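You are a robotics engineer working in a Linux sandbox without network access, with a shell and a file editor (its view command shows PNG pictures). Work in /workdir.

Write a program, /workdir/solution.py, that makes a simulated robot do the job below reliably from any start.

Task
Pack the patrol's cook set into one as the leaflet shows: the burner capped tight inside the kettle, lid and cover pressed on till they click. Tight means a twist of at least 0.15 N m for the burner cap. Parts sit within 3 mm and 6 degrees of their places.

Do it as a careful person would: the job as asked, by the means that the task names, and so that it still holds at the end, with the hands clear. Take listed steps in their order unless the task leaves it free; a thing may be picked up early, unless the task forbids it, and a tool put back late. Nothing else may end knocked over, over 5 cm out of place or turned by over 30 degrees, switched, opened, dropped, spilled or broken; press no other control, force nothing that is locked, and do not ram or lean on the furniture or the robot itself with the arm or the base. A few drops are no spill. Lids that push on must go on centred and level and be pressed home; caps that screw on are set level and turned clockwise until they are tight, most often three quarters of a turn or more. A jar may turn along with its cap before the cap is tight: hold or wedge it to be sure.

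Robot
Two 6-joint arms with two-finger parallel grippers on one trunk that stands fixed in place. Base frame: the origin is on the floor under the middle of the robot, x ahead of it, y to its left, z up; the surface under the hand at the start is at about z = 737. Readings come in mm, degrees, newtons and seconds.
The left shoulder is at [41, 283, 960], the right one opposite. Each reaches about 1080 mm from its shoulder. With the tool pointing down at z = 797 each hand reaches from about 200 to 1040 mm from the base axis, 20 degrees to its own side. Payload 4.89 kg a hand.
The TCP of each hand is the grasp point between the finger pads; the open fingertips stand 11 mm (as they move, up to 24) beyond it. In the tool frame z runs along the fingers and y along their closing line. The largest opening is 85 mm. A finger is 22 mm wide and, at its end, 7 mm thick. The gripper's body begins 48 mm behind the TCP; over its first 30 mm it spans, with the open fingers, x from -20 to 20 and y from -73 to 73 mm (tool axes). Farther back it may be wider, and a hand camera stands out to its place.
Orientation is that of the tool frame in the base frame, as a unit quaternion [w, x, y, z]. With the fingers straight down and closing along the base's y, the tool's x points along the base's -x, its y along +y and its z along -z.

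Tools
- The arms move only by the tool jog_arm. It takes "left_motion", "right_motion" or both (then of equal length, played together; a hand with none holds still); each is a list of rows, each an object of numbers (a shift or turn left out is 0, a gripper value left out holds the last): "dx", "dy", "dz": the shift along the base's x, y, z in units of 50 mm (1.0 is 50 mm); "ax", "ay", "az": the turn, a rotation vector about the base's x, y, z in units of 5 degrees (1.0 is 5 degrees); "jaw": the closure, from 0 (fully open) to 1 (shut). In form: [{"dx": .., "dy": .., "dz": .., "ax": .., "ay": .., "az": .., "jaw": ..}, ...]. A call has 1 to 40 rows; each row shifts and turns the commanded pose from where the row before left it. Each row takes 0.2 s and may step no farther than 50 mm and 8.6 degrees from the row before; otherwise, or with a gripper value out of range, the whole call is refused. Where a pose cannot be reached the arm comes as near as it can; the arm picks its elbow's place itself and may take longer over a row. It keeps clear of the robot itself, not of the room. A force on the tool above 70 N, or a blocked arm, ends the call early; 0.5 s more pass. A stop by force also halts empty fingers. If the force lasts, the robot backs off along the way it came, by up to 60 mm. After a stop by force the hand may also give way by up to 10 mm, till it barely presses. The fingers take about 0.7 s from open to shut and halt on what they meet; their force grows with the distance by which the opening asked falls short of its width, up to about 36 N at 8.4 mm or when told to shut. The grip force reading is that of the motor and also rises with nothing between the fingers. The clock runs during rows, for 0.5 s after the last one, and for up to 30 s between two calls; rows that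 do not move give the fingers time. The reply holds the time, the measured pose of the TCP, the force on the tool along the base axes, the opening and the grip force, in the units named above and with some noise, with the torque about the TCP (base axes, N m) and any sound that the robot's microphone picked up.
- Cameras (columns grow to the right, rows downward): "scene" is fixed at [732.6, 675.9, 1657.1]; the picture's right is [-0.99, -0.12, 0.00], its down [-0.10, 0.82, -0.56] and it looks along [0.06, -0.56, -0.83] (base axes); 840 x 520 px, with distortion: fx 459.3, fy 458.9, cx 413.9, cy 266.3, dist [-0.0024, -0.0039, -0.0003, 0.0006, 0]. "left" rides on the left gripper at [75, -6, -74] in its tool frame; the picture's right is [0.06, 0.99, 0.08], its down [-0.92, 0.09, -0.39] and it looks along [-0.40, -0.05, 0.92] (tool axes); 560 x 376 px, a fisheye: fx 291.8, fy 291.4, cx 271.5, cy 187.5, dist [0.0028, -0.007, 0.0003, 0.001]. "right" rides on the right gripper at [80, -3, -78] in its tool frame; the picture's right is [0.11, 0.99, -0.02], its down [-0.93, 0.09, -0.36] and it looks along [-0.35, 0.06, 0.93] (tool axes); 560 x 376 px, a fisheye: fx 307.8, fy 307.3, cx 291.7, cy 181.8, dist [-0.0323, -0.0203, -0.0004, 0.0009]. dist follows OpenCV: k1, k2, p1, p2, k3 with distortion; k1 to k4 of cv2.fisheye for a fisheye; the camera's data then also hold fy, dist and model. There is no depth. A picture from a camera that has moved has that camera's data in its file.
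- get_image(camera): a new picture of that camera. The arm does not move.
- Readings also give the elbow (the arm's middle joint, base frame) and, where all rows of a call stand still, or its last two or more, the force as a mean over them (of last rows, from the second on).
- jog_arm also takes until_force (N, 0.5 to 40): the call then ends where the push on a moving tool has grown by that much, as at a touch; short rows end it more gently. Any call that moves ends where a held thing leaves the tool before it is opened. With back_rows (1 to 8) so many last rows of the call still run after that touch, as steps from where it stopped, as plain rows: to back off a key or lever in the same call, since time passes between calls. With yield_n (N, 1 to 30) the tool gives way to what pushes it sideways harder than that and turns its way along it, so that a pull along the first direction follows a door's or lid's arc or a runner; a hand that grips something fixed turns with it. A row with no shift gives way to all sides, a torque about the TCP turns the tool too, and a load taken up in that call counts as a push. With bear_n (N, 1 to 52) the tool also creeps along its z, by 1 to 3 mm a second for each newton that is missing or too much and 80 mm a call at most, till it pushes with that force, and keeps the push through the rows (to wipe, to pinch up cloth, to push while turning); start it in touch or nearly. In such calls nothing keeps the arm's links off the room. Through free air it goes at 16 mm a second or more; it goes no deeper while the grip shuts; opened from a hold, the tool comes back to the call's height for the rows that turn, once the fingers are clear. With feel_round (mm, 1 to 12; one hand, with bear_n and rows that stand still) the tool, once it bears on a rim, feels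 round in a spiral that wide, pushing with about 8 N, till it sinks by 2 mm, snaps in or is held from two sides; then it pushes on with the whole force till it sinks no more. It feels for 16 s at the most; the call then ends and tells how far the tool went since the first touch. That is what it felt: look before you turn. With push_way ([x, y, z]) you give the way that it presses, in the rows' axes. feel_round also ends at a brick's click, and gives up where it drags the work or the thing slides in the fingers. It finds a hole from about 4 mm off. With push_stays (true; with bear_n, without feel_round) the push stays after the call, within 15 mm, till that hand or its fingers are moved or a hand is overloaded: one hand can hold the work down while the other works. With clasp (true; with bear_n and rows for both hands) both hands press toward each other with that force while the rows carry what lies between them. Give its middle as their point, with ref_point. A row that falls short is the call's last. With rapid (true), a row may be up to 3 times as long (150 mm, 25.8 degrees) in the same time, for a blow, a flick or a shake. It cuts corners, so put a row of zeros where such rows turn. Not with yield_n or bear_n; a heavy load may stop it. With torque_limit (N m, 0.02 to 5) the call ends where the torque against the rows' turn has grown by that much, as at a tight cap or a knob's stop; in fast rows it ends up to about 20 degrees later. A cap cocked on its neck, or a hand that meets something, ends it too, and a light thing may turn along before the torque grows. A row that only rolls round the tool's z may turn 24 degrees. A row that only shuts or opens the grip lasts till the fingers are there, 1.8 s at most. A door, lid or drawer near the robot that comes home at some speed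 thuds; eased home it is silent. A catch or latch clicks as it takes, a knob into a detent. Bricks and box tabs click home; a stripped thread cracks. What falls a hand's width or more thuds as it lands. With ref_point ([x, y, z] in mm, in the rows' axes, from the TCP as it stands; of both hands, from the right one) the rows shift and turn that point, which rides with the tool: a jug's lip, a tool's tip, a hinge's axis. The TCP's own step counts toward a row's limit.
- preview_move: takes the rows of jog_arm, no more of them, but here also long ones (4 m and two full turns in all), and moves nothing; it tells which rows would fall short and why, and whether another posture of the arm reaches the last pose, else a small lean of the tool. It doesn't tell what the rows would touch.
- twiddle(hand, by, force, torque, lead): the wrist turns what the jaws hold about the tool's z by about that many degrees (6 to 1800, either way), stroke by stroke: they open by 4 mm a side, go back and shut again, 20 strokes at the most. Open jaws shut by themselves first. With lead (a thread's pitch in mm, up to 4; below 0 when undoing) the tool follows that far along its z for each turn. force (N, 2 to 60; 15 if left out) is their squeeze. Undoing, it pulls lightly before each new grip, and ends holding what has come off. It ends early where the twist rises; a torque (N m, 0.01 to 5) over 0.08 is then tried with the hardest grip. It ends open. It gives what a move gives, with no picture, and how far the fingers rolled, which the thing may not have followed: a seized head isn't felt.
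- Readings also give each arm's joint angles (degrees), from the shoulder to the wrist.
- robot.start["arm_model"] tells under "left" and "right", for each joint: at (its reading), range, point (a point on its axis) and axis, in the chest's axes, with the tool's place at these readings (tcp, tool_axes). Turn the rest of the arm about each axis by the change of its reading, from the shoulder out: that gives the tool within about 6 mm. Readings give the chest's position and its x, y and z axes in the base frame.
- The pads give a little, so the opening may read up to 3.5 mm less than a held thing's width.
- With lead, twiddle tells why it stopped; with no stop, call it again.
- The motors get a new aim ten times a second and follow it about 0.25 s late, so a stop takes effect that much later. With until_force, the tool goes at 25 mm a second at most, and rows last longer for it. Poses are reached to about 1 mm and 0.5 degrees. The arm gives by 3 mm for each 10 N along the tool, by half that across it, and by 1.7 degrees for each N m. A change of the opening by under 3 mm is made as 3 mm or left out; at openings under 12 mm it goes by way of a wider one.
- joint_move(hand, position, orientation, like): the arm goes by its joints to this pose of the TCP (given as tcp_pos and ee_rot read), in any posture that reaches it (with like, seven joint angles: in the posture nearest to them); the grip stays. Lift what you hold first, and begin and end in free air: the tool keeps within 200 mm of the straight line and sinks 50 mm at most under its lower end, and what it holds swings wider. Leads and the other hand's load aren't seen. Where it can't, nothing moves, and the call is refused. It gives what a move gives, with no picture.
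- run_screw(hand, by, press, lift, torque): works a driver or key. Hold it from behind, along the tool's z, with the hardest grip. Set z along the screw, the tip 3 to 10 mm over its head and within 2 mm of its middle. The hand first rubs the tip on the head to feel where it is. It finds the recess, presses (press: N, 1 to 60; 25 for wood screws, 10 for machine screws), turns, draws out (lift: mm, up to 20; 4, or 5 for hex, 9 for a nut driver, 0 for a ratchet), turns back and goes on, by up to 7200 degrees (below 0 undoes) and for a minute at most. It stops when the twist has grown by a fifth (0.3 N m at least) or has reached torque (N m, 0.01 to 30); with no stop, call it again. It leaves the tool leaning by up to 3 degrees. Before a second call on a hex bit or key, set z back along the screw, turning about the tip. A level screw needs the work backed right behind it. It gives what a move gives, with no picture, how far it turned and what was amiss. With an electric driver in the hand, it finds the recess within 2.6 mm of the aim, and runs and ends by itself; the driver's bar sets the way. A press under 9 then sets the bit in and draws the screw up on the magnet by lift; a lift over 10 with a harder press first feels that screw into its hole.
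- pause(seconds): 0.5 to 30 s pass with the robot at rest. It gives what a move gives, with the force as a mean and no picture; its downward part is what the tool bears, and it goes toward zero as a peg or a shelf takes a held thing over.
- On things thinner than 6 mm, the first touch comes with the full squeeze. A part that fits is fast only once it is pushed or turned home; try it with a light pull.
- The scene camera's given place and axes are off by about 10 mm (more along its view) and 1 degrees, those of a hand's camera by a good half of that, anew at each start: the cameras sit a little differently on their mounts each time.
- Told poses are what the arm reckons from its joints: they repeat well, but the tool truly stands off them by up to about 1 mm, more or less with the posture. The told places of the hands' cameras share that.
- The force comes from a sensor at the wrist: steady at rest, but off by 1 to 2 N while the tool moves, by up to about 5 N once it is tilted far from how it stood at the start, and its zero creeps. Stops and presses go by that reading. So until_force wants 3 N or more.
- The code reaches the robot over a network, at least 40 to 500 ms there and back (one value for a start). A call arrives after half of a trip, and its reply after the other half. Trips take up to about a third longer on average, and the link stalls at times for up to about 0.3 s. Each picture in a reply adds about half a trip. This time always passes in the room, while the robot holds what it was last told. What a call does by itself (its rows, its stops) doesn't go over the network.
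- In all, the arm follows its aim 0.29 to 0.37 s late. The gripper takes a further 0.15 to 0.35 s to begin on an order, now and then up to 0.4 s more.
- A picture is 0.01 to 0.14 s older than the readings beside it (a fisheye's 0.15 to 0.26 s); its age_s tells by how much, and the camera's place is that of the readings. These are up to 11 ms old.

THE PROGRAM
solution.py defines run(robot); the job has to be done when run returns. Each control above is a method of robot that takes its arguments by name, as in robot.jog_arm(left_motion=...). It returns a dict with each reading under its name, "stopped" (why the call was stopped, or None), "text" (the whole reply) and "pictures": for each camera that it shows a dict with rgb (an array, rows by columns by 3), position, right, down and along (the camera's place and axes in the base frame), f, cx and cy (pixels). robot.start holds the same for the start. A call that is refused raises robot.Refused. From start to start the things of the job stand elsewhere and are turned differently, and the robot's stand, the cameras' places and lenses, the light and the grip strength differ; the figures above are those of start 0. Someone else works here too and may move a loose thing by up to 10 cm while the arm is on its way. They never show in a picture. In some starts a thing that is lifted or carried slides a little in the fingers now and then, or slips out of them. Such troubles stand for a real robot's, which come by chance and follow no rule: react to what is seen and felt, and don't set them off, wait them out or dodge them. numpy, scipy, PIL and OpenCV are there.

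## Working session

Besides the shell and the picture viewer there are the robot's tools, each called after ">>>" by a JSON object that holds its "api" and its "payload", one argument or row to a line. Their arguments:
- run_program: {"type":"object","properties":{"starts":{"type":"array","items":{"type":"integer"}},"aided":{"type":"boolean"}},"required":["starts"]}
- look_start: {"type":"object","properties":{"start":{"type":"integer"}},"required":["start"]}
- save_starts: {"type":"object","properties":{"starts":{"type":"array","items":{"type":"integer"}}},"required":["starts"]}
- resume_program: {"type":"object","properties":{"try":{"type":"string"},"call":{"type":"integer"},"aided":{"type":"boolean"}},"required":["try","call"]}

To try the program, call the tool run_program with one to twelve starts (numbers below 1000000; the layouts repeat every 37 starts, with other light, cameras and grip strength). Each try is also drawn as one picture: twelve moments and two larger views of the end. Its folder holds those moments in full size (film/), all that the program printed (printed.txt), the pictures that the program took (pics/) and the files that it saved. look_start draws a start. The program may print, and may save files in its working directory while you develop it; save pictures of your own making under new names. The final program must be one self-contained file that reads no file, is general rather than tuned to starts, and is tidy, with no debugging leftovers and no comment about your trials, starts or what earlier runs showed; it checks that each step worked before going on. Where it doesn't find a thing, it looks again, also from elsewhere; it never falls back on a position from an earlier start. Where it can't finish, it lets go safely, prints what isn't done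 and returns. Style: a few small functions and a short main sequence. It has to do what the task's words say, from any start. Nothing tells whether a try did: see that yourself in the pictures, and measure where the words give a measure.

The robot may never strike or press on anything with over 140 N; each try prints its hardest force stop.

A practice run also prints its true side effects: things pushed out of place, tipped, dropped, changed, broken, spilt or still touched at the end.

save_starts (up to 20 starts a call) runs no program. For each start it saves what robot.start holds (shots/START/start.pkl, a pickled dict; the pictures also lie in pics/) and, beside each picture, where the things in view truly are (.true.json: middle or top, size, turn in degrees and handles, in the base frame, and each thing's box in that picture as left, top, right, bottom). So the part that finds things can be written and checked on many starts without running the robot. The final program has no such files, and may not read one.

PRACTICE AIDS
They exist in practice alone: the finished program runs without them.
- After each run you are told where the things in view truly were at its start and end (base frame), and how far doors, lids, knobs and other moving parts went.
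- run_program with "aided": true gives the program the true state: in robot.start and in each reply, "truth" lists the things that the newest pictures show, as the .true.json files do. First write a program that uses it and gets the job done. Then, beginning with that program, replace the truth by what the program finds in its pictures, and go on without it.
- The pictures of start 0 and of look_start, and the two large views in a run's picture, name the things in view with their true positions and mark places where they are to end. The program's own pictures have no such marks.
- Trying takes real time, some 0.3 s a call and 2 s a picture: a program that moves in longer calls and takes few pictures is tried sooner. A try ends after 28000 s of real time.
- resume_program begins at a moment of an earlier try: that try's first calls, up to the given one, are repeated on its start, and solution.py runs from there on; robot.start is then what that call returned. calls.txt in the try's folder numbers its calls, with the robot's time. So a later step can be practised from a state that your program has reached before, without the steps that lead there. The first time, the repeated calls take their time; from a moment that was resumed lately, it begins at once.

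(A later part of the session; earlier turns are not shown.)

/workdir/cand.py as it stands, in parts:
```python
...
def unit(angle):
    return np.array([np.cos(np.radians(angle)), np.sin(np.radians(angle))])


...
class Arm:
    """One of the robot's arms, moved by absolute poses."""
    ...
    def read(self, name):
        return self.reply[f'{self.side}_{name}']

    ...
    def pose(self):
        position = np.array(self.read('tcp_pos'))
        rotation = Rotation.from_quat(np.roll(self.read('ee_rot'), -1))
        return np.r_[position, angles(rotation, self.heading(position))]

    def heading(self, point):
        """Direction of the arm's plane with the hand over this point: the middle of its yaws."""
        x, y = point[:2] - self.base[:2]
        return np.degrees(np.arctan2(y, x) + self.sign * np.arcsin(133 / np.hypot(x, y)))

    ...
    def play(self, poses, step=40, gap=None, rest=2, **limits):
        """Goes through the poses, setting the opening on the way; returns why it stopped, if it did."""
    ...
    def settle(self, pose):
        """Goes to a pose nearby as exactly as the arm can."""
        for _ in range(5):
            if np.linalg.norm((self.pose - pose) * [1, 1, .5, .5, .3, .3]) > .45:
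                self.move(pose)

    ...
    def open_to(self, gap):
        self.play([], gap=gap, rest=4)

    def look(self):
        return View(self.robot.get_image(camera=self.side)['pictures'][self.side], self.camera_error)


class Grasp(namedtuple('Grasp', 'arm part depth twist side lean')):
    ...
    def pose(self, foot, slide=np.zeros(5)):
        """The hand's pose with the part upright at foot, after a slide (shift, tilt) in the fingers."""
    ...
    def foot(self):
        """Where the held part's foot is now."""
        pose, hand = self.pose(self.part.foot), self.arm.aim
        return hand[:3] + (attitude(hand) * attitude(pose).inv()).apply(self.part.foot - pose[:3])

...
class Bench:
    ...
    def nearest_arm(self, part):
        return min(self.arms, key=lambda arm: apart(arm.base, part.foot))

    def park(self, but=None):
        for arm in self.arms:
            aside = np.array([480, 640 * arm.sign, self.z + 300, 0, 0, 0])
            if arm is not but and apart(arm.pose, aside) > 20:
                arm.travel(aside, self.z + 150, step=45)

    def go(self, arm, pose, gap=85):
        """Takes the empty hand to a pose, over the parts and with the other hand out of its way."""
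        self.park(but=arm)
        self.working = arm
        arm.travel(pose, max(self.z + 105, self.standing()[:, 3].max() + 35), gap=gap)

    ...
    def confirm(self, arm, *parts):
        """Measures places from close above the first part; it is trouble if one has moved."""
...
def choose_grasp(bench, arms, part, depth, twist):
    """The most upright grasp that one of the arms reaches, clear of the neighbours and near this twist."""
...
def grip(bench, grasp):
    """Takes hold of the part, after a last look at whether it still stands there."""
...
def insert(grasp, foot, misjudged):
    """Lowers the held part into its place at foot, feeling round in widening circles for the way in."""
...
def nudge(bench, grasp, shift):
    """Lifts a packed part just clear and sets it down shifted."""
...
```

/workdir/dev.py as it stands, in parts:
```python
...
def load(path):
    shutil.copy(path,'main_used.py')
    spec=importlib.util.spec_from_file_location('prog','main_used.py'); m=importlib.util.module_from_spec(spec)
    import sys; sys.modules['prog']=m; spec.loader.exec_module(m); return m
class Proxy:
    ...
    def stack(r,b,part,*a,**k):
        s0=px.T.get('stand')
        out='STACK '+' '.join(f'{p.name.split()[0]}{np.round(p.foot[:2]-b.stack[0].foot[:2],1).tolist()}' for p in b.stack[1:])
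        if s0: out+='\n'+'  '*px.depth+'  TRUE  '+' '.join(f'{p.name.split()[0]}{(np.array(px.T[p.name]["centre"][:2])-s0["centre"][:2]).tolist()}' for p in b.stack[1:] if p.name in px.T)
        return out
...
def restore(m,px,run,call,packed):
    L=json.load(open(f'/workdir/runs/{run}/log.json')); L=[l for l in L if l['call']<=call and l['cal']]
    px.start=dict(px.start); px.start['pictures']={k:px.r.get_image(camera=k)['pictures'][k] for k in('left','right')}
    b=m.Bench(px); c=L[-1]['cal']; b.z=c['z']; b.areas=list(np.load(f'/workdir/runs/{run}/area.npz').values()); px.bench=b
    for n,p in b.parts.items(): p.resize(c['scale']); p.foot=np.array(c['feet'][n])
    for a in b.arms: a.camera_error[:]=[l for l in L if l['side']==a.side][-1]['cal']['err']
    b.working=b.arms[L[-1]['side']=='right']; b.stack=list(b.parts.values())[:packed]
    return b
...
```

>>> {"api": "run_program", "payload": {
  "starts": [211,217,120,113,208],
  "aided": true
}}

```text
start 211: the program ran to its end; ended at 1449 s after 622 calls; force stops 0; side effects: none; picture: runs/062_start211/film.png
truly, at the start (base frame, mm): cooker stand middle [901.0, -235.0, 762.0], turned -81.0 degrees; large billy middle [740.0, -51.0, 764.0], turned -101.0 degrees; medium billy middle [868.0, -473.0, 766.0], turned -87.0 degrees; small billy middle [1001.0, -42.0, 767.0], turned 67.0 degrees; camp kettle middle [717.0, -435.0, 767.0], turned 31.0 degrees; spirit burner middle [764.0, -322.0, 750.0], turned 170.0 degrees; flame ring middle [761.0, 176.0, 746.0], turned 1.0 degrees; simmer ring middle [856.0, 116.0, 744.0], turned 109.0 degrees; burner cap middle [745.0, -244.0, 747.0], turned 174.0 degrees; camp kettle lid middle [949.0, 222.0, 749.0], turned 140.0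 degrees; cooker cover middle [678.0, -682.0, 775.0], turned -95.0 degrees
truly, at the end (base frame, mm): cooker stand middle [756.0, -5.0, 762.0], turned -63.0 degrees; large billy middle [755.0, -5.0, 767.0], turned -98.0 degrees; medium billy middle [756.0, -5.0, 773.0], turned -54.0 degrees; small billy middle [757.0, -6.0, 779.0], turned 71.0 degrees; camp kettle middle [757.0, -5.0, 783.0], turned 62.0 degrees; camp kettle lid middle [757.0, -5.0, 819.0], turned 123.0 degrees; cooker cover middle [756.0, -5.0, 817.0], turned -39.0 degrees
510s #204 DRAWN small billy [1002.  -43.] [-47.  -9.] tilt 0
599s #236 DRAWN small billy [955. -52.] [-48. -10.] tilt 0
seen la[-0.7  0.1] sm[ 1.5 -0.2] li[1.7 0.7] | true la[-1  0] me[1 0] sm[2 0] ke[2 1] bu[2 1] fl[3 1] ca[2 1] si[2 1] li[2 1] stand [756.  -5.]
seen la[-0.7 -0. ] sm[ 0.4 -0.9] li[0.6 0. ] | true la[-1  0] me[0 0] sm[ 0 -1] ke[1 0] bu[1 0] fl[2 0] ca[1 0] si[1 0] li[1 0] stand [756.8  -6.3]
END calls 622 pictures 165 time 1449 cpu 79

start 217: the program ran to its end; ended at 1403 s after 695 calls; force stops 0; side effects: none; picture: runs/062_start217/film.png
truly, at the start (base frame, mm): cooker stand middle [822.0, 63.0, 758.0], turned -177.0 degrees; large billy middle [806.0, -417.0, 760.0], turned -95.0 degrees; medium billy middle [786.0, -191.0, 761.0], turned -172.0 degrees; small billy middle [591.0, -170.0, 763.0], turned -67.0 degrees; camp kettle middle [588.0, 177.0, 763.0], turned 72.0 degrees; spirit burner middle [555.0, -2.0, 746.0], turned 78.0 degrees; flame ring middle [633.0, -2.0, 742.0], turned -19.0 degrees; simmer ring middle [617.0, 482.0, 740.0], turned 51.0 degrees; burner cap middle [608.0, 304.0, 743.0], turned 21.0 degrees; camp kettle lid middle [743.0,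 444.0, 744.0], turned -104.0 degrees; cooker cover middle [776.0, 273.0, 771.0], turned -84.0 degrees
truly, at the end (base frame, mm): cooker stand middle [772.0, 3.0, 758.0], turned 177.0 degrees; large billy middle [771.0, 3.0, 763.0], turned -64.0 degrees; cooker cover middle [772.0, 3.0, 814.0], turned -104.0 degrees
411s #191 kettle: stopped in row 5 (left hand): the held thing left the tool; the commanded pose is now the measured one; trying again
834s #421 lid: stopped in row 9 (left hand): the held thing left the tool; the commanded pose is now the measured one; trying again
883s #452 lid: the lid was not where it had been; trying again
seen la[-0.4 -1.1] sm[ 0.4 -2. ] li[-0.4 -1.2] | true la[-1 -1] me[-1 -2] sm[ 0 -2] ke[-1 -1] bu[-1 -2] fl[-1 -2] ca[-1 -2] si[-2 -1] li[-1 -1] stand [771.2   2.7]
seen la[ 3.8 -3.9] sm[0.6 1.5] li[0.6 0.9] | true la[-1  0] me[-1  0] sm[0 1] ke[0 1] bu[1 3] fl[1 3] ca[1 3] si[0 4] li[0 1] stand [771.3   2.7]
END calls 695 pictures 160 time 1403 cpu 50

start 120: the program ran to its end; ended at 1829 s after 821 calls; force stops 0; side effects: none; picture: runs/062_start120/film.png
truly, at the start (base frame, mm): cooker stand middle [915.0, -218.0, 765.0], turned -100.0 degrees; large billy middle [790.0, -14.0, 767.0], turned 174.0 degrees; medium billy middle [979.0, 17.0, 769.0], turned 173.0 degrees; small billy middle [797.0, -649.0, 770.0], turned -176.0 degrees; camp kettle middle [750.0, -435.0, 770.0], turned 171.0 degrees; spirit burner middle [939.0, 209.0, 754.0], turned -166.0 degrees; flame ring middle [757.0, -132.0, 750.0], turned 4.0 degrees; simmer ring middle [1046.0, -279.0, 748.0], turned 162.0 degrees; burner cap middle [843.0, 252.0, 751.0], turned -80.0 degrees; camp kettle lid middle [934.0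, 332.0, 752.0], turned 25.0 degrees; cooker cover middle [942.0, -450.0, 778.0], turned 11.0 degrees
truly, at the end (base frame, mm): cooker stand middle [793.0, 2.0, 765.0], turned -83.0 degrees; large billy middle [792.0, 3.0, 770.0], turned -165.0 degrees; medium billy middle [791.0, 5.0, 776.0], turned 179.0 degrees; small billy middle [793.0, 3.0, 781.0], turned -129.0 degrees; camp kettle middle [793.0, 3.0, 785.0], turned -160.0 degrees; camp kettle lid middle [793.0, 3.0, 819.0], turned 2.0 degrees; cooker cover middle [793.0, 2.0, 818.0], turned 43.0 degrees
441s #175 DRAWN medium billy [979.  17.] [-44.  28.] tilt 0
763s #320 burner: it has slid in the fingers; trying again
902s #394 cap: it has moved; trying again
958s #426 cap: the cap was not where it had been; trying again
1248s #549 DRAWN simmer ring [1045. -280.] [-42.   0.] tilt 0
seen la[ 0.1 -0.5] sm[-0.6 -0.1] li[ 0.4 -1. ] | true la[0 0] me[-3  2] sm[-1  0] ke[ 0 -1] bu[ 1 -1] fl[ 1 -2] ca[ 1 -1] si[ 1 -2] li[ 0 -1] stand [792.9   2.3]
seen la[-0.1 -0. ] sm[0.6 0.9] li[0.3 0.1] | true la[-1  1] me[-1  3] sm[0 1] ke[0 1] bu[1 0] fl[ 1 -1] ca[1 0] si[1 0] li[0 1] stand [792.6   2.3]
END calls 821 pictures 207 time 1829 cpu 79

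start 113: the program ran to its end; ended at 1340 s after 672 calls; force stops 0; side effects: none; picture: runs/062_start113/film.png
truly, at the start (base frame, mm): cooker stand middle [780.0, -187.0, 759.0], turned -113.0 degrees; large billy middle [749.0, -401.0, 761.0], turned -92.0 degrees; medium billy middle [573.0, -368.0, 763.0], turned 66.0 degrees; small billy middle [612.0, 16.0, 765.0], turned -91.0 degrees; camp kettle middle [661.0, -565.0, 765.0], turned -12.0 degrees; spirit burner middle [648.0, -255.0, 748.0], turned 151.0 degrees; flame ring middle [1002.0, 139.0, 744.0], turned -132.0 degrees; simmer ring middle [559.0, -230.0, 743.0], turned 158.0 degrees; burner cap middle [610.0, 175.0, 746.0], turned -37.0 degrees; camp kettle lid middle [733.0, 226.0, 747.0], turned -100.0 degrees; cooker cover middle [782.0, 39.0, 772.0], turned -88.0 degrees
truly, at the end (base frame, mm): cooker stand middle [698.0, -140.0, 759.0], turned -107.0 degrees; large billy middle [697.0, -139.0, 765.0], turned -70.0 degrees; cooker cover middle [698.0, -140.0, 814.0], turned -102.0 degrees
340s #165 small billy: stopped in row 7 (left hand): the held thing left the tool; the commanded pose is now the measured one; trying again
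386s #196 small billy: the small billy was not where it had been; trying again
585s #292 burner: stopped in row 5 (right hand): the held thing left the tool; the commanded pose is now the measured one; trying again
697s #354 DRAWN flame ring [1002.  138.] [-50.   8.] tilt 0
seen la[-0.8 -0.1] sm[1.  1.2] li[1.  0.7] | true la[-1  0] me[0 0] sm[1 1] ke[1 1] bu[2 1] fl[1 0] ca[2 1] si[2 1] li[1 1] stand [ 696.6 -139.7]
seen la[-0.2  0.9] sm[0.2 0. ] li[ 0.4 -0.3] | true la[0 1] me[0 0] sm[0 0] ke[ 0 -1] bu[1 0] fl[ 1 -1] ca[1 0] si[1 0] li[ 0 -1] stand [ 697.1 -140. ]
END calls 672 pictures 183 time 1340 cpu 84

start 208: the program ran to its end; ended at 1159 s after 575 calls; force stops 0; side effects: none; picture: runs/062_start208/film.png
truly, at the start (base frame, mm): cooker stand middle [785.0, -247.0, 770.0], turned -95.0 degrees; large billy middle [666.0, -31.0, 772.0], turned 168.0 degrees; medium billy middle [578.0, -551.0, 774.0], turned -104.0 degrees; small billy middle [626.0, -392.0, 776.0], turned -108.0 degrees; camp kettle middle [806.0, -466.0, 776.0], turned 55.0 degrees; spirit burner middle [637.0, -249.0, 758.0], turned 20.0 degrees; flame ring middle [734.0, 77.0, 754.0], turned 77.0 degrees; simmer ring middle [575.0, -201.0, 752.0], turned -172.0 degrees; burner cap middle [708.0, 167.0, 756.0], turned 138.0 degrees; camp kettle lid middle [924.0, 124.0, 757.0], turned 3.0 degrees; cooker cover middle [852.0, -18.0, 784.0], turned -87.0 degrees
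truly, at the end (base frame, mm): cooker stand middle [659.0, -83.0, 770.0], turned -80.0 degrees; large billy middle [660.0, -83.0, 776.0], turned 165.0 degrees; medium billy middle [660.0, -84.0, 782.0], turned -59.0 degrees; small billy middle [660.0, -83.0, 788.0], turned -77.0 degrees; camp kettle middle [660.0, -83.0, 792.0], turned 89.0 degrees; camp kettle lid middle [660.0, -83.0, 828.0], turned -17.0 degrees; cooker cover middle [659.0, -83.0, 827.0], turned -87.0 degrees
seen la[ 0.3 -0.3] sm[ 1.8 -1.2] li[ 2.5 -1.6] | true la[0 0] me[ 1 -1] sm[ 2 -1] ke[ 3 -2] bu[ 2 -2] fl[ 2 -2] ca[ 2 -2] si[ 2 -2] li[ 3 -1] stand [659.5 -82.8]
seen la[ 0.1 -0.2] sm[ 0.6 -0.5] li[ 0.3 -0.5] | true la[0 0] me[ 0 -1] sm[1 0] ke[0 0] bu[0 0] fl[0 0] ca[0 0] si[ 0 -1] li[0 0] stand [659.3 -82.8]
END calls 575 pictures 138 time 1159 cpu 45
```

```bash
cd /workdir && cp main.py solution.py; cat > t_hist.py <<'E'
import sys,json,re,numpy as np
N=['large billy','medium billy','small billy','kettle','burner','cap','simmer ring']
for d in sys.argv[1:]:
    print(d); L=json.load(open(f'runs/{d}/log.json')); last=None
    for l in L:
        T=l['truth']
        if 'stand' not in T: continue
        s=np.array(T['stand']['centre'][:2])
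        row=[f"{n[:2]}{(np.array(T[n]['centre'][:2])-s).astype(int).tolist()}{'' if n in l['seen'] else '?'}" for n in N if n in T and np.linalg.norm(np.array(T[n]['centre'][:2])-s)<12]
        if row and row!=last:
            print(' #',l['call'],s.astype(int),*row,'|',' '.join(re.sub(r'\(.*','',c) for c in l['ctx'] if not c.startswith(('persist','close'))),re.search(r'\((\w*)',l['ctx'][0])[1] if l['ctx'] else '')
        last=row
E
python3 t_hist.py 062_start120 062_start217
```

```text
062_start120
 # 111 [794   3] la[1, -1] | pack transfer insert seen_slide large
 # 143 [794   3] la[0, -1] | centre confirm large
 # 152 [793   2] la[-1, 0] | pack draw_nearer look_round medium
 # 191 [793   2] la[-1, 0] me[0, 1] | pack transfer insert seen_slide medium
 # 204 [793   2] la[-1, 0] me[1, 1] | pack confirm medium
 # 222 [793   2] la[-1, 0] me[-1, 1] | centre confirm medium
 # 238 [793   2] la[-1, 0] me[-1, 1] sm[-1, 0] | pack transfer insert seen_slide small
 # 249 [793   2] la[-1, 0] me[-1, 1] sm[-1, 1] | pack confirm small
 # 272 [793   2] la[-1, 0] me[-1, 1] sm[-1, 1] ke[0, 0] | pack transfer insert seen_slide kettle
 # 316 [793   2] la[-1, 0] me[-1, 1] sm[-1, 1] ke[0, 0] bu[0, 0] | pack transfer insert seen_slide burner
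 # 319 [793   2] la[-1, 0] me[-1, 1] sm[-1, 1] ke[0, 0] | pack transfer set_down setting_pose seen_slide burner
 # 342 [793   2] la[-1, 0] me[-1, 1] sm[-1, 1] ke[0, 0] bu[0, -1] | pack transfer insert seen_slide burner
 # 351 [793   2] la[-1, 0] me[-1, 1] sm[-1, 1] ke[0, 0] bu[1, 0] | pack confirm burner
 # 443 [793   2] la[-1, 0] me[-1, 1] sm[-1, 1] ke[0, 0] bu[1, 0] ca[1, -1] | pack transfer insert seen_slide cap
 # 452 [793   2] la[-1, 0] me[-1, 1] sm[-1, 1] ke[0, 0] bu[0, -1] ca[0, -1] | pack screw_tight lay_fingers_on confirm cap
 # 482 [793   2] la[-1, 0] me[-1, 0] sm[-1, 0] ke[0, -1] bu[0, -2] ca[0, -2] | pack screw_tight lay_fingers_on confirm cap
 # 492 [793   2] la[-1, 0] me[-1, 0] sm[-1, 0] ke[0, -1] bu[1, -2] ca[1, -2] | pack screw_tight lay_fingers_on confirm cap
 # 502 [793   2] la[0, 0] me[0, 0] sm[0, 0] ke[1, -2] bu[2, -3] ca[2, -3] | pack confirm cap
 # 516 [793   2] la[0, 0] me[-1, 1] sm[-1, 1] ke[0, -1] bu[1, -2] ca[1, -2] | centre confirm cap
 # 580 [793   2] la[0, 0] me[-1, 1] sm[-1, 1] ke[0, -1] bu[1, -2] ca[1, -2] si[1, -2] | pack transfer insert seen_slide simmer
 # 592 [793   2] la[0, 0] me[-1, 1] sm[0, -1] ke[2, -2] bu[3, -3] ca[3, -3] si[3, -4] | pack sits_home lay_fingers_on confirm simmer
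 # 604 [793   2] la[0, 0] me[-1, 1] sm[0, -1] ke[2, -2] bu[3, -3] ca[3, -3] si[3, -3] | centre confirm simmer
 # 620 [793   2] la[0, 0] me[-2, 1] sm[-1, 0] ke[1, -1] bu[2, -2] ca[2, -2] si[2, -3] | centre confirm simmer
 # 636 [793   2] la[-1, 0] me[-3, 2] sm[-1, 0] ke[0, -1] bu[1, -2] ca[1, -2] si[1, -2] | centre confirm simmer
 # 677 [793   2] la[0, 0] me[-3, 2] sm[-1, 0] ke[0, -1] bu[1, -1] ca[1, -1] si[1, -2] | pack confirm lid
 # 701 [793   2] la[-1, 1] me[-3, 2] sm[-1, 1] ke[0, 0] bu[1, -1] ca[1, -1] si[1, -1] | square_up confirm 
 # 723 [793   2] la[-1, 1] me[-1, 0] sm[1, -1] ke[2, -2] bu[3, -3] ca[3, -3] si[3, -3] | square_up confirm 
 # 744 [793   2] la[-1, 1] me[-1, 3] sm[0, 1] ke[1, 0] bu[2, 0] ca[2, 0] si[2, -1] | square_up centre confirm 
 # 766 [793   2] la[-1, 1] me[-1, 3] sm[0, 1] ke[0, 1] bu[1, 0] ca[1, 0] si[1, 0] | square_up centre confirm 
 # 820 [793   2] la[-1, 1] me[-2, 3] sm[0, 1] ke[0, 1] bu[1, 0] ca[1, 0] si[1, 0] | pack confirm cover
062_start217
 # 90 [771   3] la[0, -1] | pack transfer insert seen_slide large
 # 97 [772   3] la[-1, -1] | pack confirm large
 # 117 [772   3] la[-1, -1] me[-1, 0] | pack transfer insert seen_slide medium
 # 149 [772   3] la[-1, -1] me[-1, 0] sm[0, -1] | pack transfer insert seen_slide small
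 # 157 [772   3] la[-1, -1] me[-1, 0] sm[0, -2] | pack confirm small
 # 172 [772   3] la[-1, -1] me[-1, 0] sm[0, 0] | centre confirm small
 # 216 [772   3] la[-1, -1] me[-1, 0] sm[0, 0] ke[0, 0] | pack transfer insert seen_slide kettle
 # 229 [772   3] la[-1, -1] me[-1, 0] sm[0, 0] ke[-1, 1] | pack confirm kettle
 # 254 [772   3] la[-1, -1] me[-1, 0] sm[0, 0] ke[-1, 1] bu[-1, 1] | pack transfer insert seen_slide burner
 # 265 [772   3] la[-1, -1] me[0, 0] sm[0, 0] ke[-1, 1] bu[-1, 1] | pack confirm burner
 # 315 [772   3] la[-1, -1] me[0, 0] sm[0, 0] ke[-1, 1] bu[-1, 1] ca[-1, 2] | pack transfer insert seen_slide cap
 # 322 [772   3] la[-1, -1] me[0, 0] sm[0, 0] ke[-1, 1] bu[-1, 2] ca[-1, 2] | pack screw_tight lay_fingers_on confirm cap
 # 332 [772   3] la[-1, -1] me[-1, -1] sm[0, 0] ke[-1, 1] bu[-2, 1] ca[-2, 1] | pack screw_tight lay_fingers_on confirm cap
 # 345 [771   3] la[0, -1] me[0, -1] sm[1, -1] ke[0, -1] bu[-2, 2] ca[-2, 2] | pack screw_tight lay_fingers_on confirm cap
 # 355 [772   3] la[-1, -1] me[-1, -2] sm[0, -2] ke[-1, -2] bu[-1, 0] ca[-1, 0] | pack confirm cap
 # 369 [772   3] la[-1, -1] me[-1, -2] sm[0, -2] ke[-1, -2] bu[0, -2] ca[0, -2] | centre confirm cap
 # 382 [772   3] la[-1, -1] me[-1, -2] sm[0, -2] ke[-1, -2] bu[0, -2] ca[0, -2] si[-1, 0] | pack transfer insert seen_slide simmer
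 # 391 [772   3] la[-1, -1] me[-1, -2] sm[0, -2] ke[0, -2] bu[-1, -2] ca[-1, -2] si[-1, -1] | pack sits_home lay_fingers_on confirm simmer
 # 398 [772   3] la[-1, -1] me[0, -2] sm[0, -2] ke[0, -2] bu[0, -2] ca[0, -2] si[-1, -1] | centre confirm simmer
 # 495 [772   3] la[-1, -1] me[-1, -2] sm[0, -2] ke[-1, -1] bu[-1, -2] ca[-1, -2] si[-2, -1] | pack confirm lid
 # 521 [772   3] la[-1, 0] me[-1, 0] sm[0, 0] ke[-1, 0] bu[-1, 0] ca[-1, 0] si[-2, 1] | square_up confirm 
 # 542 [772   3] la[-1, 0] me[0, 0] sm[0, 0] ke[-1, 1] bu[-1, 1] ca[-1, 1] si[-2, 1] | square_up confirm 
 # 558 [772   3] la[-1, 0] me[0, 0] sm[0, 0] ke[0, 1] bu[0, 1] ca[0, 1] si[-1, 1] | square_up centre confirm 
 # 583 [772   3] la[-1, 0] me[0, 0] sm[1, 3] ke[-1, 0] bu[0, 3] ca[0, 3] si[-1, 3] | square_up centre confirm 
 # 610 [772   3] la[-1, 0] me[0, 0] sm[1, 2] ke[-1, 0] bu[0, 3] ca[0, 3] si[-1, 3] | square_up confirm 
 # 627 [772   3] la[-1, 0] me[-1, 0] sm[0, 2] ke[-2, 0] bu[-1, 3] ca[-1, 3] si[-1, 3] | square_up confirm 
 # 642 [772   3] la[-1, 0] me[-1, 0] sm[-1, 0] ke[-2, -2] bu[-1, 1] ca[-1, 1] si[-2, 1] | square_up centre confirm 
 # 653 [772   3] la[-1, 0] me[-1, 0] sm[0, 1] ke[0, 1] bu[1, 3] ca[1, 3] si[0, 4] | square_up centre confirm 
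```

```bash
cd /workdir && awk '/> square_up/,/< square_up/' runs/062_start217/trace.txt | grep -E "until_force|> nudge|> push_rim|\[0.0\]|locate" | cut -c1-200 | grep -v "> locate" | tail -70
```

```text
      < locate [[771.32, 2.5],0.70] ERR [-0.7, -0.5] tilt 0 z [733.0, 782.0]
    > push_rim_in(left, <small billy [771.7, 0.5, 744.9]>, [771.32, 2.5, 733.0], -156.13)
      #543 1080.8s L 29 [33.4, -4.8, -74.6, 0.8, 0.5, -195.1] [0.0]  -> [845.9, 36.3, 838.5] F [0.4, -0.6, -0.5] Tz 0.11 gap 0.0  
      #545 1085.7s L 15 [-9.1, -4.1, -10.2, -0.1, -0.1, -0.1]  {'until_force': 12} -> [837.7, 30.8, 827.2] F [0.5, 0.4, 1.1] Tz 0.02 gap 0.0  
    > push_rim_in(left, <small billy [771.7, 0.5, 744.9]>, [771.32, 2.5, 733.0], -66.13)
      #546 1089.6s L 16 [-99.7, 46.6, 10.0, -0.1, 0.0, 89.9] [0.0]  -> [737.9, 77.4, 837.2] F [-0.1, -0.7, 0.4] Tz 0.02 gap 0.0  
      #552 1099.4s L 14 [3.8, -9.4, -10.0, -0.1, -0.0, 0.2]  {'until_force': 12} -> [741.3, 69.1, 826.8] F [-0.9, -0.1, 0.3] Tz 0.01 gap 0.0  
    > push_rim_in(left, <small billy [771.7, 0.5, 744.9]>, [771.32, 2.5, 733.0], 23.87)
      #553 1103.3s L 16 [-45.8, -99.8, 10.2, 0.0, 0.2, 90.1] [0.0]  -> [695.6, -30.9, 837.3] F [-0.3, -0.3, 0.0] Tz 0.03 gap 0.0  
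      #554 1106.9s L 15 [9.3, 4.1, -10.1, -0.1, 0.0, -0.0]  {'until_force': 12} -> [705.8, -26.0, 827.1] F [-0.3, -0.6, 0.1] Tz 0.01 gap 0.0  
    > push_rim_in(left, <small billy [771.7, 0.5, 744.9]>, [771.32, 2.5, 733.0], 113.87)
      #555 1110.8s L 16 [99.3, -46.5, 10.0, 0.1, 0.1, 90.0] [0.0]  -> [805.1, -73.0, 836.9] F [0.7, 0.0, -0.4] Tz -0.01 gap 0.0  
      #556 1114.3s L 14 [-4.2, 9.2, -9.9, -0.1, -0.1, -0.1]  {'until_force': 12} -> [801.4, -63.7, 827.0] F [-0.2, -0.8, -0.8] Tz 0.04 gap 0.0  
          < locate [[771.19, 2.88],0.66] ERR [-0.8, -0.1] tilt 0 z [733.0, 782.0]
          < locate [[771.46, 4.03],0.81] ERR [-0.5, 0.0] tilt 0 z [804.0, 827.0]
        > nudge(Grasp(left,<lid [771.5, 4.0, 805.5]>,11.30,0,-1,0), [-0.27, -1.14])
            #565 1130.9s L 8 [0.3, -0.0, -18.3, 0.0, 0.1, -0.1]  {'until_force': 3.5} -> [771.0, 4.2, 840.4] F [0.0, -0.5, 0.0] Tz 0.05 gap 25.2  
            #568 1135.3s L 4 [0, 0, 0, 0, 0, 0] [0.0]  -> [771.8, 3.9, 840.6] F [-0.7, -0.9, 0.9] Tz 0.04 gap 21.5  
          < locate [[771.22, 2.55],0.68] ERR [-0.8, -0.4] tilt 0 z [733.0, 782.0]
          < locate [[770.9, 3.24],0.81] ERR [-0.1, 0.2] tilt 0 z [804.0, 827.0]
      < locate [[771.35, 2.83],0.69] ERR [-0.7, -0.2] tilt 0 z [733.0, 782.0]
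      < locate [[772.99, 5.65],0.74] ERR [-0.0, -0.3] tilt 0 z [745.0, 806.0]
      < locate [[771.3, 2.71],0.67] ERR [-0.7, -0.3] tilt 0 z [733.0, 782.0]
    > push_rim_in(left, <large billy [771.3, 2.7, 737.0]>, [770.5, 1.91, 733.0], -146.12)
      #588 1167.8s L 29 [35.2, 14.0, -90.5, 1.0, 0.6, -185.0] [0.0]  -> [849.2, 55.1, 822.7] F [-0.2, -0.2, 0.2] Tz 0.06 gap 0.0  
      #594 1177.9s L 15 [-8.6, -5.8, -10.2, -0.1, -0.0, -0.0]  {'until_force': 12} -> [840.9, 49.7, 810.8] F [1.5, 0.1, -0.7] Tz 0.06 gap 0.0  
    > push_rim_in(left, <large billy [771.3, 2.7, 737.0]>, [770.5, 1.91, 733.0], -56.12)
      #595 1182.1s L 18 [-122.8, 30.9, 10.3, -0.1, -0.1, 89.9] [0.0]  -> [717.7, 80.7, 821.3] F [-0.5, -0.3, 0.4] Tz 0.01 gap 0.0  
      #601 1192.0s L 14 [5.3, -8.3, -9.9, 0.0, -0.2, -0.1]  {'until_force': 12} -> [723.4, 71.7, 811.0] F [-1.8, 0.9, -0.1] Tz 0.0 gap 0.0  
    > push_rim_in(left, <large billy [771.3, 2.7, 737.0]>, [770.5, 1.91, 733.0], 33.88)
      #602 1196.2s L 18 [-31.2, -122.5, 10.2, -0.1, -0.0, 89.9] [0.0]  -> [692.5, -51.5, 822.1] F [-0.5, 0.6, -1.0] Tz 0.05 gap 0.0  
      #606 1203.5s L 14 [8.2, 5.5, -9.9, -0.1, 0.2, -0.1]  {'until_force': 12} -> [700.3, -45.2, 811.3] F [-1.0, -0.4, -0.6] Tz 0.04 gap 0.0  
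    > push_rim_in(left, <large billy [771.3, 2.7, 737.0]>, [770.5, 1.91, 733.0], 123.88)
      #607 1207.8s L 18 [122.7, -31.2, 10.0, 0.1, -0.0, 90.1] [0.0]  -> [822.7, -76.5, 821.6] F [-0.2, 0.0, 0.1] Tz 0.05 gap 0.0  
      #608 1211.5s L 15 [-5.4, 8.4, -10.1, 0.1, -0.0, 0.1]  {'until_force': 12} -> [817.8, -68.7, 811.3] F [0.1, 0.0, -1.4] Tz 0.0 gap 0.0  
      < locate [[771.26, 3.0],0.68] ERR [-0.7, 0.0] tilt 0 z [733.0, 782.0]
    > push_rim_in(left, <medium billy [771.3, 3.0, 740.9]>, [770.46, 2.2, 733.0], -146.10)
      #611 1222.8s L 28 [31.1, 11.0, -82.2, 1.0, 0.7, -185.1] [0.0]  -> [843.9, 52.1, 829.4] F [0.3, 0.5, -0.5] Tz 0.04 gap 0.0  
      #615 1230.1s L 14 [-8.3, -5.4, -10.1, -0.0, 0.1, -0.1]  {'until_force': 12} -> [835.2, 46.6, 819.6] F [0.7, 0.3, -0.7] Tz 0.05 gap 0.0  
    > push_rim_in(left, <medium billy [771.3, 3.0, 740.9]>, [770.46, 2.2, 733.0], -56.10)
      #616 1234.1s L 17 [-114.3, 29.3, 9.9, -0.0, 0.0, 89.9] [0.0]  -> [721.5, 75.3, 829.2] F [-0.1, 0.0, -0.7] Tz 0.05 gap 0.0  
      #619 1240.2s L 14 [5.4, -8.1, -10.0, -0.1, -0.2, 0.1]  {'until_force': 12} -> [726.5, 67.7, 820.2] F [-0.2, 0.0, -0.5] Tz 0.05 gap 0.0  
    > push_rim_in(left, <medium billy [771.3, 3.0, 740.9]>, [770.46, 2.2, 733.0], 33.90)
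      #620 1244.2s L 17 [-29.6, -114.6, 9.6, -0.0, 0.1, 90.0] [0.0]  -> [696.3, -47.9, 829.2] F [-0.6, -0.2, -0.7] Tz 0.02 gap 0.0  
      #623 1250.2s L 14 [8.5, 5.5, -9.9, 0.2, -0.0, -0.0]  {'until_force': 12} -> [705.6, -41.7, 819.7] F [0.2, 0.2, -0.2] Tz 0.04 gap 0.0  
    > push_rim_in(left, <medium billy [771.3, 3.0, 740.9]>, [770.46, 2.2, 733.0], 123.90)
      #624 1254.3s L 17 [114.3, -29.6, 9.8, -0.1, -0.0, 89.9] [0.0]  -> [820.0, -71.3, 829.6] F [0.3, -0.8, -1.0] Tz 0.06 gap 0.0  
      #625 1258.0s L 15 [-5.7, 8.3, -10.1, 0.0, 0.0, 0.1]  {'until_force': 12} -> [814.2, -63.1, 819.2] F [1.3, -0.9, -0.5] Tz 0.01 gap 0.0  
      < locate [[771.29, 2.9],0.70] ERR [-0.7, -0.1] tilt 0 z [733.0, 782.0]
    > push_rim_in(left, <small billy [772.9, 5.7, 744.9]>, [770.49, 2.1, 733.0], -146.11)
      #628 1269.1s L 28 [25.6, 7.5, -74.5, 0.9, 0.6, -185.1] [0.0]  -> [839.3, 47.9, 837.7] F [0.6, -0.3, -0.4] Tz 0.06 gap 0.0  
      #632 1276.6s L 15 [-8.4, -5.5, -10.2, 0.1, 0.1, 0.2]  {'until_force': 12} -> [830.8, 42.6, 827.0] F [0.6, 0.7, 0.0] Tz 0.05 gap 0.0  
    > push_rim_in(left, <small billy [772.9, 5.7, 744.9]>, [770.49, 2.1, 733.0], -56.11)
      #633 1280.5s L 16 [-106.3, 28.0, 10.1, 0.1, -0.0, 89.9] [0.0]  -> [723.2, 70.0, 836.6] F [0.2, -0.2, 0.0] Tz 0.01 gap 0.0  
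      #636 1286.7s L 15 [5.6, -8.4, -10.3, -0.0, -0.1, 0.1]  {'until_force': 12} -> [729.8, 61.7, 827.2] F [-0.5, 0.3, 0.4] Tz 0.03 gap 0.0  
    > push_rim_in(left, <small billy [772.9, 5.7, 744.9]>, [770.49, 2.1, 733.0], 33.89)
      #637 1290.5s L 16 [-27.9, -105.9, 10.0, -0.1, 0.1, 89.9] [0.0]  -> [702.2, -43.9, 837.5] F [0.1, -1.0, -0.8] Tz 0.01 gap 0.0  
      #638 1294.2s L 15 [8.2, 5.6, -10.2, -0.1, -0.0, 0.0]  {'until_force': 12} -> [710.7, -37.5, 826.7] F [0.1, -0.6, -0.4] Tz 0.01 gap 0.0  
    > push_rim_in(left, <small billy [772.9, 5.7, 744.9]>, [770.49, 2.1, 733.0], 123.89)
      #639 1298.1s L 16 [106.0, -28.5, 10.2, -0.0, -0.1, 90.0] [0.0]  -> [816.2, -66.4, 836.6] F [0.7, -0.8, 0.0] Tz 0.02 gap 0.0  
      #640 1301.6s L 14 [-5.4, 8.3, -9.7, -0.1, 0.1, -0.0]  {'until_force': 12} -> [810.7, -58.1, 827.0] F [0.5, -0.8, -0.5] Tz 0.04 gap 0.0  
          < locate [[771.39, 2.6],0.69] ERR [-0.6, -0.4] tilt 0 z [733.0, 782.0]
          < locate [[769.57, 0.95],0.81] ERR [-0.4, -0.1] tilt 0 z [804.0, 827.0]
        > nudge(Grasp(left,<lid [769.6, 0.9, 805.5]>,11.30,0,-1,0), [1.82, 1.65])
            #644 1312.0s L 8 [0.0, 0.0, -18.5, -0.1, -0.0, 0.1]  {'until_force': 3.5} -> [769.5, 0.8, 840.0] F [0.6, 0.3, -0.1] Tz 0.03 gap 25.5  
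            #645 1314.0s L 4 [0, 0, 0, 0, 0, 0] [0.0]  -> [769.5, 0.7, 840.1] F [0.7, -0.2, 0.3] Tz 0.02 gap 21.2  
          < locate [[771.4, 2.7],0.68] ERR [-0.6, -0.3] tilt 0 z [733.0, 782.0]
          < locate [[772.03, 3.7],0.80] ERR [0.0, -0.3] tilt 0 z [804.0, 827.0]
      < locate [[771.3, 2.68],0.66] ERR [-0.7, -0.3] tilt 0 z [733.0, 782.0]
      < locate [[771.92, 4.25],0.74] ERR [-0.1, 0.2] tilt 0 z [745.0, 806.0]
```

```bash
cd /workdir && for s in 120 217 211 113 208; do grep -A3 "> square_up" runs/062_start$s/trace.txt | head -0; awk '/> square_up/{f=1} f&&/#[0-9]+/{print FILENAME,$1; exit}' runs/062_start$s/trace.txt; done
cat > exp/rv.py <<'E'
import sys,json,pickle
sys.path.insert(0,'/workdir')
import dev, numpy as np
C=json.load(open('/workdir/exp/cfg.json'))
N=['large billy','medium billy','small billy','kettle','burner','simmer ring']
def body(m,px):
    b=dev.restore(m,px,C['run'],C['call'],10); stand=b.stack[0]; lid=b.parts['lid']; D=[]
    def true(tag):
        T=px.T; print(tag,*[f"{n[:2]}{(np.array(T[n]['centre'][:2])-T['stand']['centre'][:2]).astype(int).tolist()}" for n in N])
    def views(arm):
        V=[]
        for yaw in arm.heading(stand.foot)+np.arange(-135,136,90):
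            b.go(arm,np.r_[stand.foot[:2],b.z+130,yaw,0,0]); V.append(arm.look().picture)
        D.append(dict(pics=V,err=arm.camera_error,z=b.z,scale=stand.radius/82.8,at=stand.foot,T=dict(px.T),side=arm.side))
    for arm in b.arms: views(arm)
    arm=b.nearest_arm(stand); real=m.Arm.open_to
    for k in range(C['n']):
        gentle=k%2==0
        def soft(a,gap):
            if gap==0: real(a,a.read('finger_gap')-3.2); real(a,lid.width-3)
            real(a,gap)
        m.Arm.open_to=soft if gentle else real
        b.confirm(arm,stand,lid); true('   before')
        g=m.choose_grasp(b,b.arms,lid,lid.depth,0); lid.foot[:2]+=.9*m.unit(g.pose(lid.foot)[3]+90)*(1 if k%4<2 else -1)
        m.nudge(b,g,np.zeros(2)); b.confirm(arm,stand,lid); true('gentle   ' if gentle else 'hard     ')
    m.Arm.open_to=real; views(arm)
    pickle.dump(D,open('views.pkl','wb')); b.park()
def run(robot): dev.run(robot,'/workdir/cand.py',body=body)
E
echo '{"run":"062_start217","call":495,"n":8}' > exp/cfg.json; cp exp/rv.py solution.py
```

```text
runs/062_start120/trace.txt #680
runs/062_start217/trace.txt #498
runs/062_start211/trace.txt #520
runs/062_start113/trace.txt #566
runs/062_start208/trace.txt #452
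```

>>> {"api": "resume_program", "payload": {
  "try": "062_start217",
  "call": 495,
  "aided": true
}}

```text
start 217: the program ran to its end; ended at 1308 s after 199 calls; force stops 0; side effects: none; picture: runs/063_start217/film.png
truly, at the start (base frame, mm): cooker stand middle [822.0, 63.0, 758.0], turned -177.0 degrees; large billy middle [806.0, -417.0, 760.0], turned -95.0 degrees; medium billy middle [786.0, -191.0, 761.0], turned -172.0 degrees; small billy middle [591.0, -170.0, 763.0], turned -67.0 degrees; camp kettle middle [588.0, 177.0, 763.0], turned 72.0 degrees; spirit burner middle [555.0, -2.0, 746.0], turned 78.0 degrees; flame ring middle [633.0, -2.0, 742.0], turned -19.0 degrees; simmer ring middle [617.0, 482.0, 740.0], turned 51.0 degrees; burner cap middle [608.0, 304.0, 743.0], turned 21.0 degrees; camp kettle lid middle [743.0, 444.0, 744.0], turned -104.0 degrees; cooker cover middle [776.0, 273.0, 771.0], turned -84.0 degrees
truly, at the end (base frame, mm): cooker stand middle [772.0, 3.0, 758.0], turned 177.0 degrees; large billy middle [772.0, 5.0, 763.0], turned -64.0 degrees; medium billy middle [774.0, 8.0, 769.0], turned -161.0 degrees; small billy middle [775.0, 11.0, 775.0], turned -63.0 degrees; camp kettle middle [776.0, 14.0, 779.0], turned 59.0 degrees; camp kettle lid middle [776.0, 14.0, 815.0], turned -141.0 degrees; cooker cover middle [776.0, 273.0, 771.0], turned -84.0 degrees
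   before la[-1, -1] me[-1, -2] sm[0, -2] ke[-1, -1] bu[-1, -2] si[-2, -1]
gentle    la[-1, -1] me[-1, -2] sm[0, 0] ke[0, 1] bu[1, 2] si[0, 3]
   before la[-1, -1] me[-1, -2] sm[0, 0] ke[0, 1] bu[1, 2] si[0, 3]
hard      la[-1, -1] me[0, -1] sm[1, 2] ke[2, 4] bu[2, 5] si[1, 5]
   before la[-1, -1] me[0, -1] sm[1, 2] ke[2, 4] bu[2, 5] si[1, 5]
gentle    la[-1, -1] me[0, 1] sm[2, 4] ke[2, 6] bu[3, 7] si[2, 8]
   before la[-1, -1] me[0, 1] sm[2, 4] ke[2, 6] bu[3, 7] si[2, 8]
hard      la[-1, -1] me[1, 2] sm[2, 5] ke[3, 7] bu[4, 10] si[3, 10]
   before la[-1, -1] me[1, 2] sm[2, 5] ke[3, 7] bu[4, 10] si[3, 10]
gentle    la[0, 0] me[1, 3] sm[3, 6] ke[3, 9] bu[4, 11] si[4, 11]
   before la[0, 0] me[1, 3] sm[3, 6] ke[3, 9] bu[4, 11] si[4, 11]
hard      la[0, 1] me[2, 4] sm[3, 7] ke[4, 10] bu[5, 13] si[5, 14]
   before la[0, 1] me[2, 4] sm[3, 7] ke[4, 10] bu[5, 13] si[5, 14]
gentle    la[0, 1] me[2, 4] sm[3, 8] ke[4, 10] bu[5, 13] si[5, 14]
   before la[0, 1] me[2, 4] sm[3, 8] ke[4, 10] bu[5, 13] si[5, 14]
hard      la[0, 2] me[2, 5] sm[3, 8] ke[4, 11] bu[5, 13] si[5, 14]
END calls 197 pictures 28 time 1308 cpu 2
```

```bash
cd /workdir && cp runs/063_start217/views.pkl exp/views_217.pkl; awk '/> nudge/{c++} c==1||c==2' runs/063_start217/trace.txt | grep "#" | cut -c1-170 | head -50
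cat > exp/nv.py <<'E'
import sys,json,pickle
sys.path.insert(0,'/workdir')
import dev, numpy as np
C=json.load(open('/workdir/exp/cfg.json'))
N=['large billy','medium billy','small billy','kettle','burner','simmer ring']
def body(m,px):
    b=dev.restore(m,px,C['run'],C['call'],10); stand=b.stack[0]; lid=b.parts['lid']
    def true(tag):
        arm.look(); T=px.T; print(tag,*[f"{n[:2]}{(np.array(T[n]['centre'][:2])-T['stand']['centre'][:2]).astype(int).tolist()}" for n in N],'tilt',T['kettle']['tilt'],T['kettle']['foot_top_z'],arm.pose[:3],arm.read('ft_force'),arm.read('finger_gap'))
    arm=b.nearest_arm(stand)
    for k in range(C['n']):
        b.confirm(arm,stand,lid); true('BEFORE')
        g=m.choose_grasp(b,b.arms,lid,lid.depth,C['twists'][k])
        m.grip(b,g); true('grip  ')
        for ch in ([0,0,3],[0,0,.7]):
            arm.settle(g.pose(lid.foot+ch)); true(f'up {ch[2]:3}')
        arm.open_to(arm.read('finger_gap')+4.5); true('open  ')
        arm.play([arm.aim+14*m.UP],step=4); true('off   ')
def run(robot): dev.run(robot,'/workdir/cand.py',body=body)
E
echo '{"run":"062_start217","call":495,"n":4,"twists":[0,0,90,-160]}' > exp/cfg.json; cp exp/nv.py solution.py
```

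```text
    #21 1021.0s L 14 [-43.8, -34.6, -52.6, 1.9, -12.5, -59.8] [25.7]  -> [771.4, 1.8, 858.3] F [0.0, 0.0, -0.3] Tz 0.04 gap 26.1  
    #22 1022.3s L 3 [-0.1, 0.3, 0.1, 0.0, -0.1, -0.2]   -> [770.3, 2.4, 858.4] F [0.7, 0.1, -0.7] Tz 0.05 gap 26.1  
    #23 1023.5s L 3 [0.4, 0.0, 0.1, 0.0, -0.1, 0.1]   -> [771.5, 2.0, 858.5] F [0.6, 0.0, -0.6] Tz 0.05 gap 26.1  
    #24 1024.8s L 3 [-0.2, 0.2, 0.0, 0.0, -0.1, 0.1]   -> [771.4, 2.0, 858.6] F [0.8, 0.5, -1.0] Tz 0.05 gap 26.1  
    #25 1026.1s L 3 [-0.1, 0.2, -0.0, 0.0, 0.2, 0.1]   -> [770.6, 3.5, 858.3] F [0.5, 0.1, -0.2] Tz 0.03 gap 26.1  
    #26 1027.4s L 3 [0.3, -0.5, 0.1, 0.0, -0.1, -0.2]   -> [771.0, 2.0, 858.3] F [0.5, -0.9, -0.4] Tz 0.03 gap 26.1  
    #27 1029.6s L 8 [0.1, 0.2, -18.2, 0.1, 0.2, 0.1]  {'until_force': 3.5} -> [771.1, 2.5, 840.0] F [0.1, -0.9, -0.2] Tz 0.04 gap 26.1  
    #28 1031.7s L 4 [0, 0, 0, 0, 0, 0] [22.9]  -> [771.2, 2.4, 840.0] F [0.0, -0.1, -0.4] Tz 0.04 gap 22.9  
    #29 1033.4s L 4 [0, 0, 0, 0, 0, 0] [18.2]  -> [771.2, 2.4, 840.1] F [0.1, 0.0, -0.2] Tz 0.05 gap 21.5  
    #30 1035.2s L 4 [0, 0, 0, 0, 0, 0] [0.0]  -> [771.2, 2.4, 840.1] F [-0.1, -0.4, -0.2] Tz 0.04 gap 21.5  
  #31 1036.5s L 3 [0.0, -0.0, 3.1, 0.1, 0.2, 0.1]   -> [771.1, 2.2, 842.1] F [-0.3, -0.1, -3.3] Tz 0.02 gap 21.5  
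  #32 1037.8s L 3 [0.0, 0.1, 0.6, -0.2, -0.0, 0.1]   -> [771.3, 2.1, 843.5] F [0.4, -0.4, -2.9] Tz 0.03 gap 21.5  
  #33 1039.0s L 3 [-0.1, 0.2, -0.1, 0.0, -0.1, -0.1]   -> [771.2, 2.1, 843.4] F [0.5, -0.5, -3.1] Tz 0.03 gap 21.5  
  #34 1040.3s L 3 [-0.0, 0.2, -2.4, 0.0, -0.1, -0.1]   -> [771.5, 3.1, 840.7] F [-0.1, 0.2, -3.2] Tz 0.04 gap 21.5  
  #35 1041.6s L 3 [-0.2, -0.3, 0.1, 0.0, 0.2, 0.1]   -> [771.5, 2.3, 840.6] F [0.4, 0.7, -3.0] Tz 0.03 gap 21.5  
    #36 1043.5s L 4 [0, 0, 0, 0, 0, 0] [26.0]  -> [770.6, 2.6, 841.1] F [-0.1, -0.6, -0.6] Tz 0.03 gap 26.1  
    #37 1045.3s L 6 [0.0, 0.0, 14.3, 0.0, 0.0, 0.0]   -> [770.9, 2.6, 855.8] F [0.4, -0.7, -0.6] Tz 0.0 gap 26.1  
    #38 1048.8s L 14 [42.9, 37.9, 56.4, -1.8, 12.4, 60.1] [85.0]  -> [813.7, 40.8, 912.7] F [-0.1, -0.9, -1.5] Tz 0.0 gap 84.7  
    #39 picture 10 left
    #40 1050.7s L 5 [0.2, -0.4, -0.4, -0.2, -0.0, -0.0] [85.0]  -> [814.8, 40.4, 912.6] F [0.1, -0.1, -1.0] Tz 0.01 gap 84.7  
    #41 picture 11 left
    #42 1055.2s L 14 [-41.8, -35.1, -53.7, 1.9, -12.6, -59.8] [25.7]  -> [772.1, 5.0, 858.4] F [0.2, -0.9, 0.2] Tz 0.04 gap 26.1  
    #43 1056.4s L 3 [0.3, 0.1, 0.1, -0.1, 0.0, -0.0]   -> [772.0, 5.0, 858.4] F [-0.2, -0.9, 0.0] Tz 0.04 gap 26.1  
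    #44 1057.7s L 3 [0.3, 0.1, 0.1, -0.1, 0.0, -0.0]   -> [773.0, 4.9, 858.6] F [-0.4, -0.9, -0.2] Tz 0.03 gap 26.1  
    #45 1059.0s L 3 [-0.2, 0.2, -0.0, -0.1, 0.0, -0.0]   -> [773.0, 4.9, 858.6] F [-0.2, -1.1, 0.0] Tz 0.04 gap 26.1  
    #46 1060.2s L 3 [-0.2, 0.2, -0.0, -0.1, 0.0, -0.0]   -> [772.4, 6.0, 858.7] F [0.1, -1.0, -0.1] Tz 0.06 gap 26.1  
    #47 1061.5s L 3 [0.1, -0.4, -0.1, 0.2, -0.1, -0.0]   -> [772.2, 5.2, 858.6] F [0.0, -1.1, -0.3] Tz 0.06 gap 26.1  
    #48 1063.8s L 8 [0.2, 0.0, -18.3, -0.1, 0.0, -0.0]  {'until_force': 3.5} -> [772.1, 5.5, 840.1] F [-0.5, -0.2, -0.3] Tz 0.04 gap 26.1  
    #49 1065.1s L 3 [0.3, -0.1, 0.1, -0.1, 0.0, -0.0]   -> [772.1, 5.5, 840.4] F [-0.1, -0.1, -0.3] Tz 0.05 gap 26.1  
    #50 1066.3s L 3 [0.3, -0.1, -0.1, -0.1, 0.0, -0.0]   -> [773.4, 5.1, 840.6] F [0.1, 0.3, -0.5] Tz 0.04 gap 26.1  
    #51 1067.6s L 3 [-0.4, 0.1, -0.2, 0.2, -0.1, -0.0]   -> [772.4, 5.3, 840.5] F [0.2, 0.1, -0.3] Tz 0.05 gap 26.1  
    #52 1069.5s L 4 [0, 0, 0, 0, 0, 0] [0.0]  -> [772.5, 5.3, 840.6] F [-0.1, -0.2, -0.3] Tz 0.04 gap 21.5  
  #53 1070.8s L 3 [0.1, -0.0, 2.9, -0.1, 0.0, -0.0]   -> [772.5, 5.2, 841.8] F [-0.4, 0.0, -2.7] Tz 0.05 gap 21.5  
  #54 1072.0s L 3 [0.1, 0.0, 0.7, -0.1, 0.0, -0.0]   -> [772.6, 5.3, 842.9] F [0.4, -0.5, -2.9] Tz 0.03 gap 21.5  
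  #55 1073.3s L 3 [0.0, -0.0, -2.1, -0.1, 0.0, -0.0]   -> [772.8, 5.3, 841.0] F [0.4, -0.2, -2.6] Tz 0.03 gap 21.5  
    #56 1075.2s L 4 [0, 0, 0, 0, 0, 0] [26.0]  -> [772.7, 5.2, 841.8] F [0.5, -0.6, -0.2] Tz 0.02 gap 26.1  
    #57 1077.0s L 6 [0.0, 0.0, 14.3, 0.0, 0.0, 0.0]   -> [772.7, 5.3, 855.8] F [-0.1, -0.5, -0.6] Tz 0.01 gap 26.1  
    #58 1080.5s L 14 [41.4, 34.9, 56.3, -1.8, 12.5, 59.7] [85.0]  -> [813.4, 40.4, 912.6] F [-0.1, -0.8, -0.2] Tz 0.02 gap 85.3  
    #59 picture 12 left
    #60 1082.4s L 5 [0.2, 0.3, -0.4, 0.0, 0.1, 0.2] [85.0]  -> [813.4, 40.4, 912.6] F [-0.2, -0.8, -0.4] Tz 0.01 gap 85.3  
    #61 picture 13 left
```

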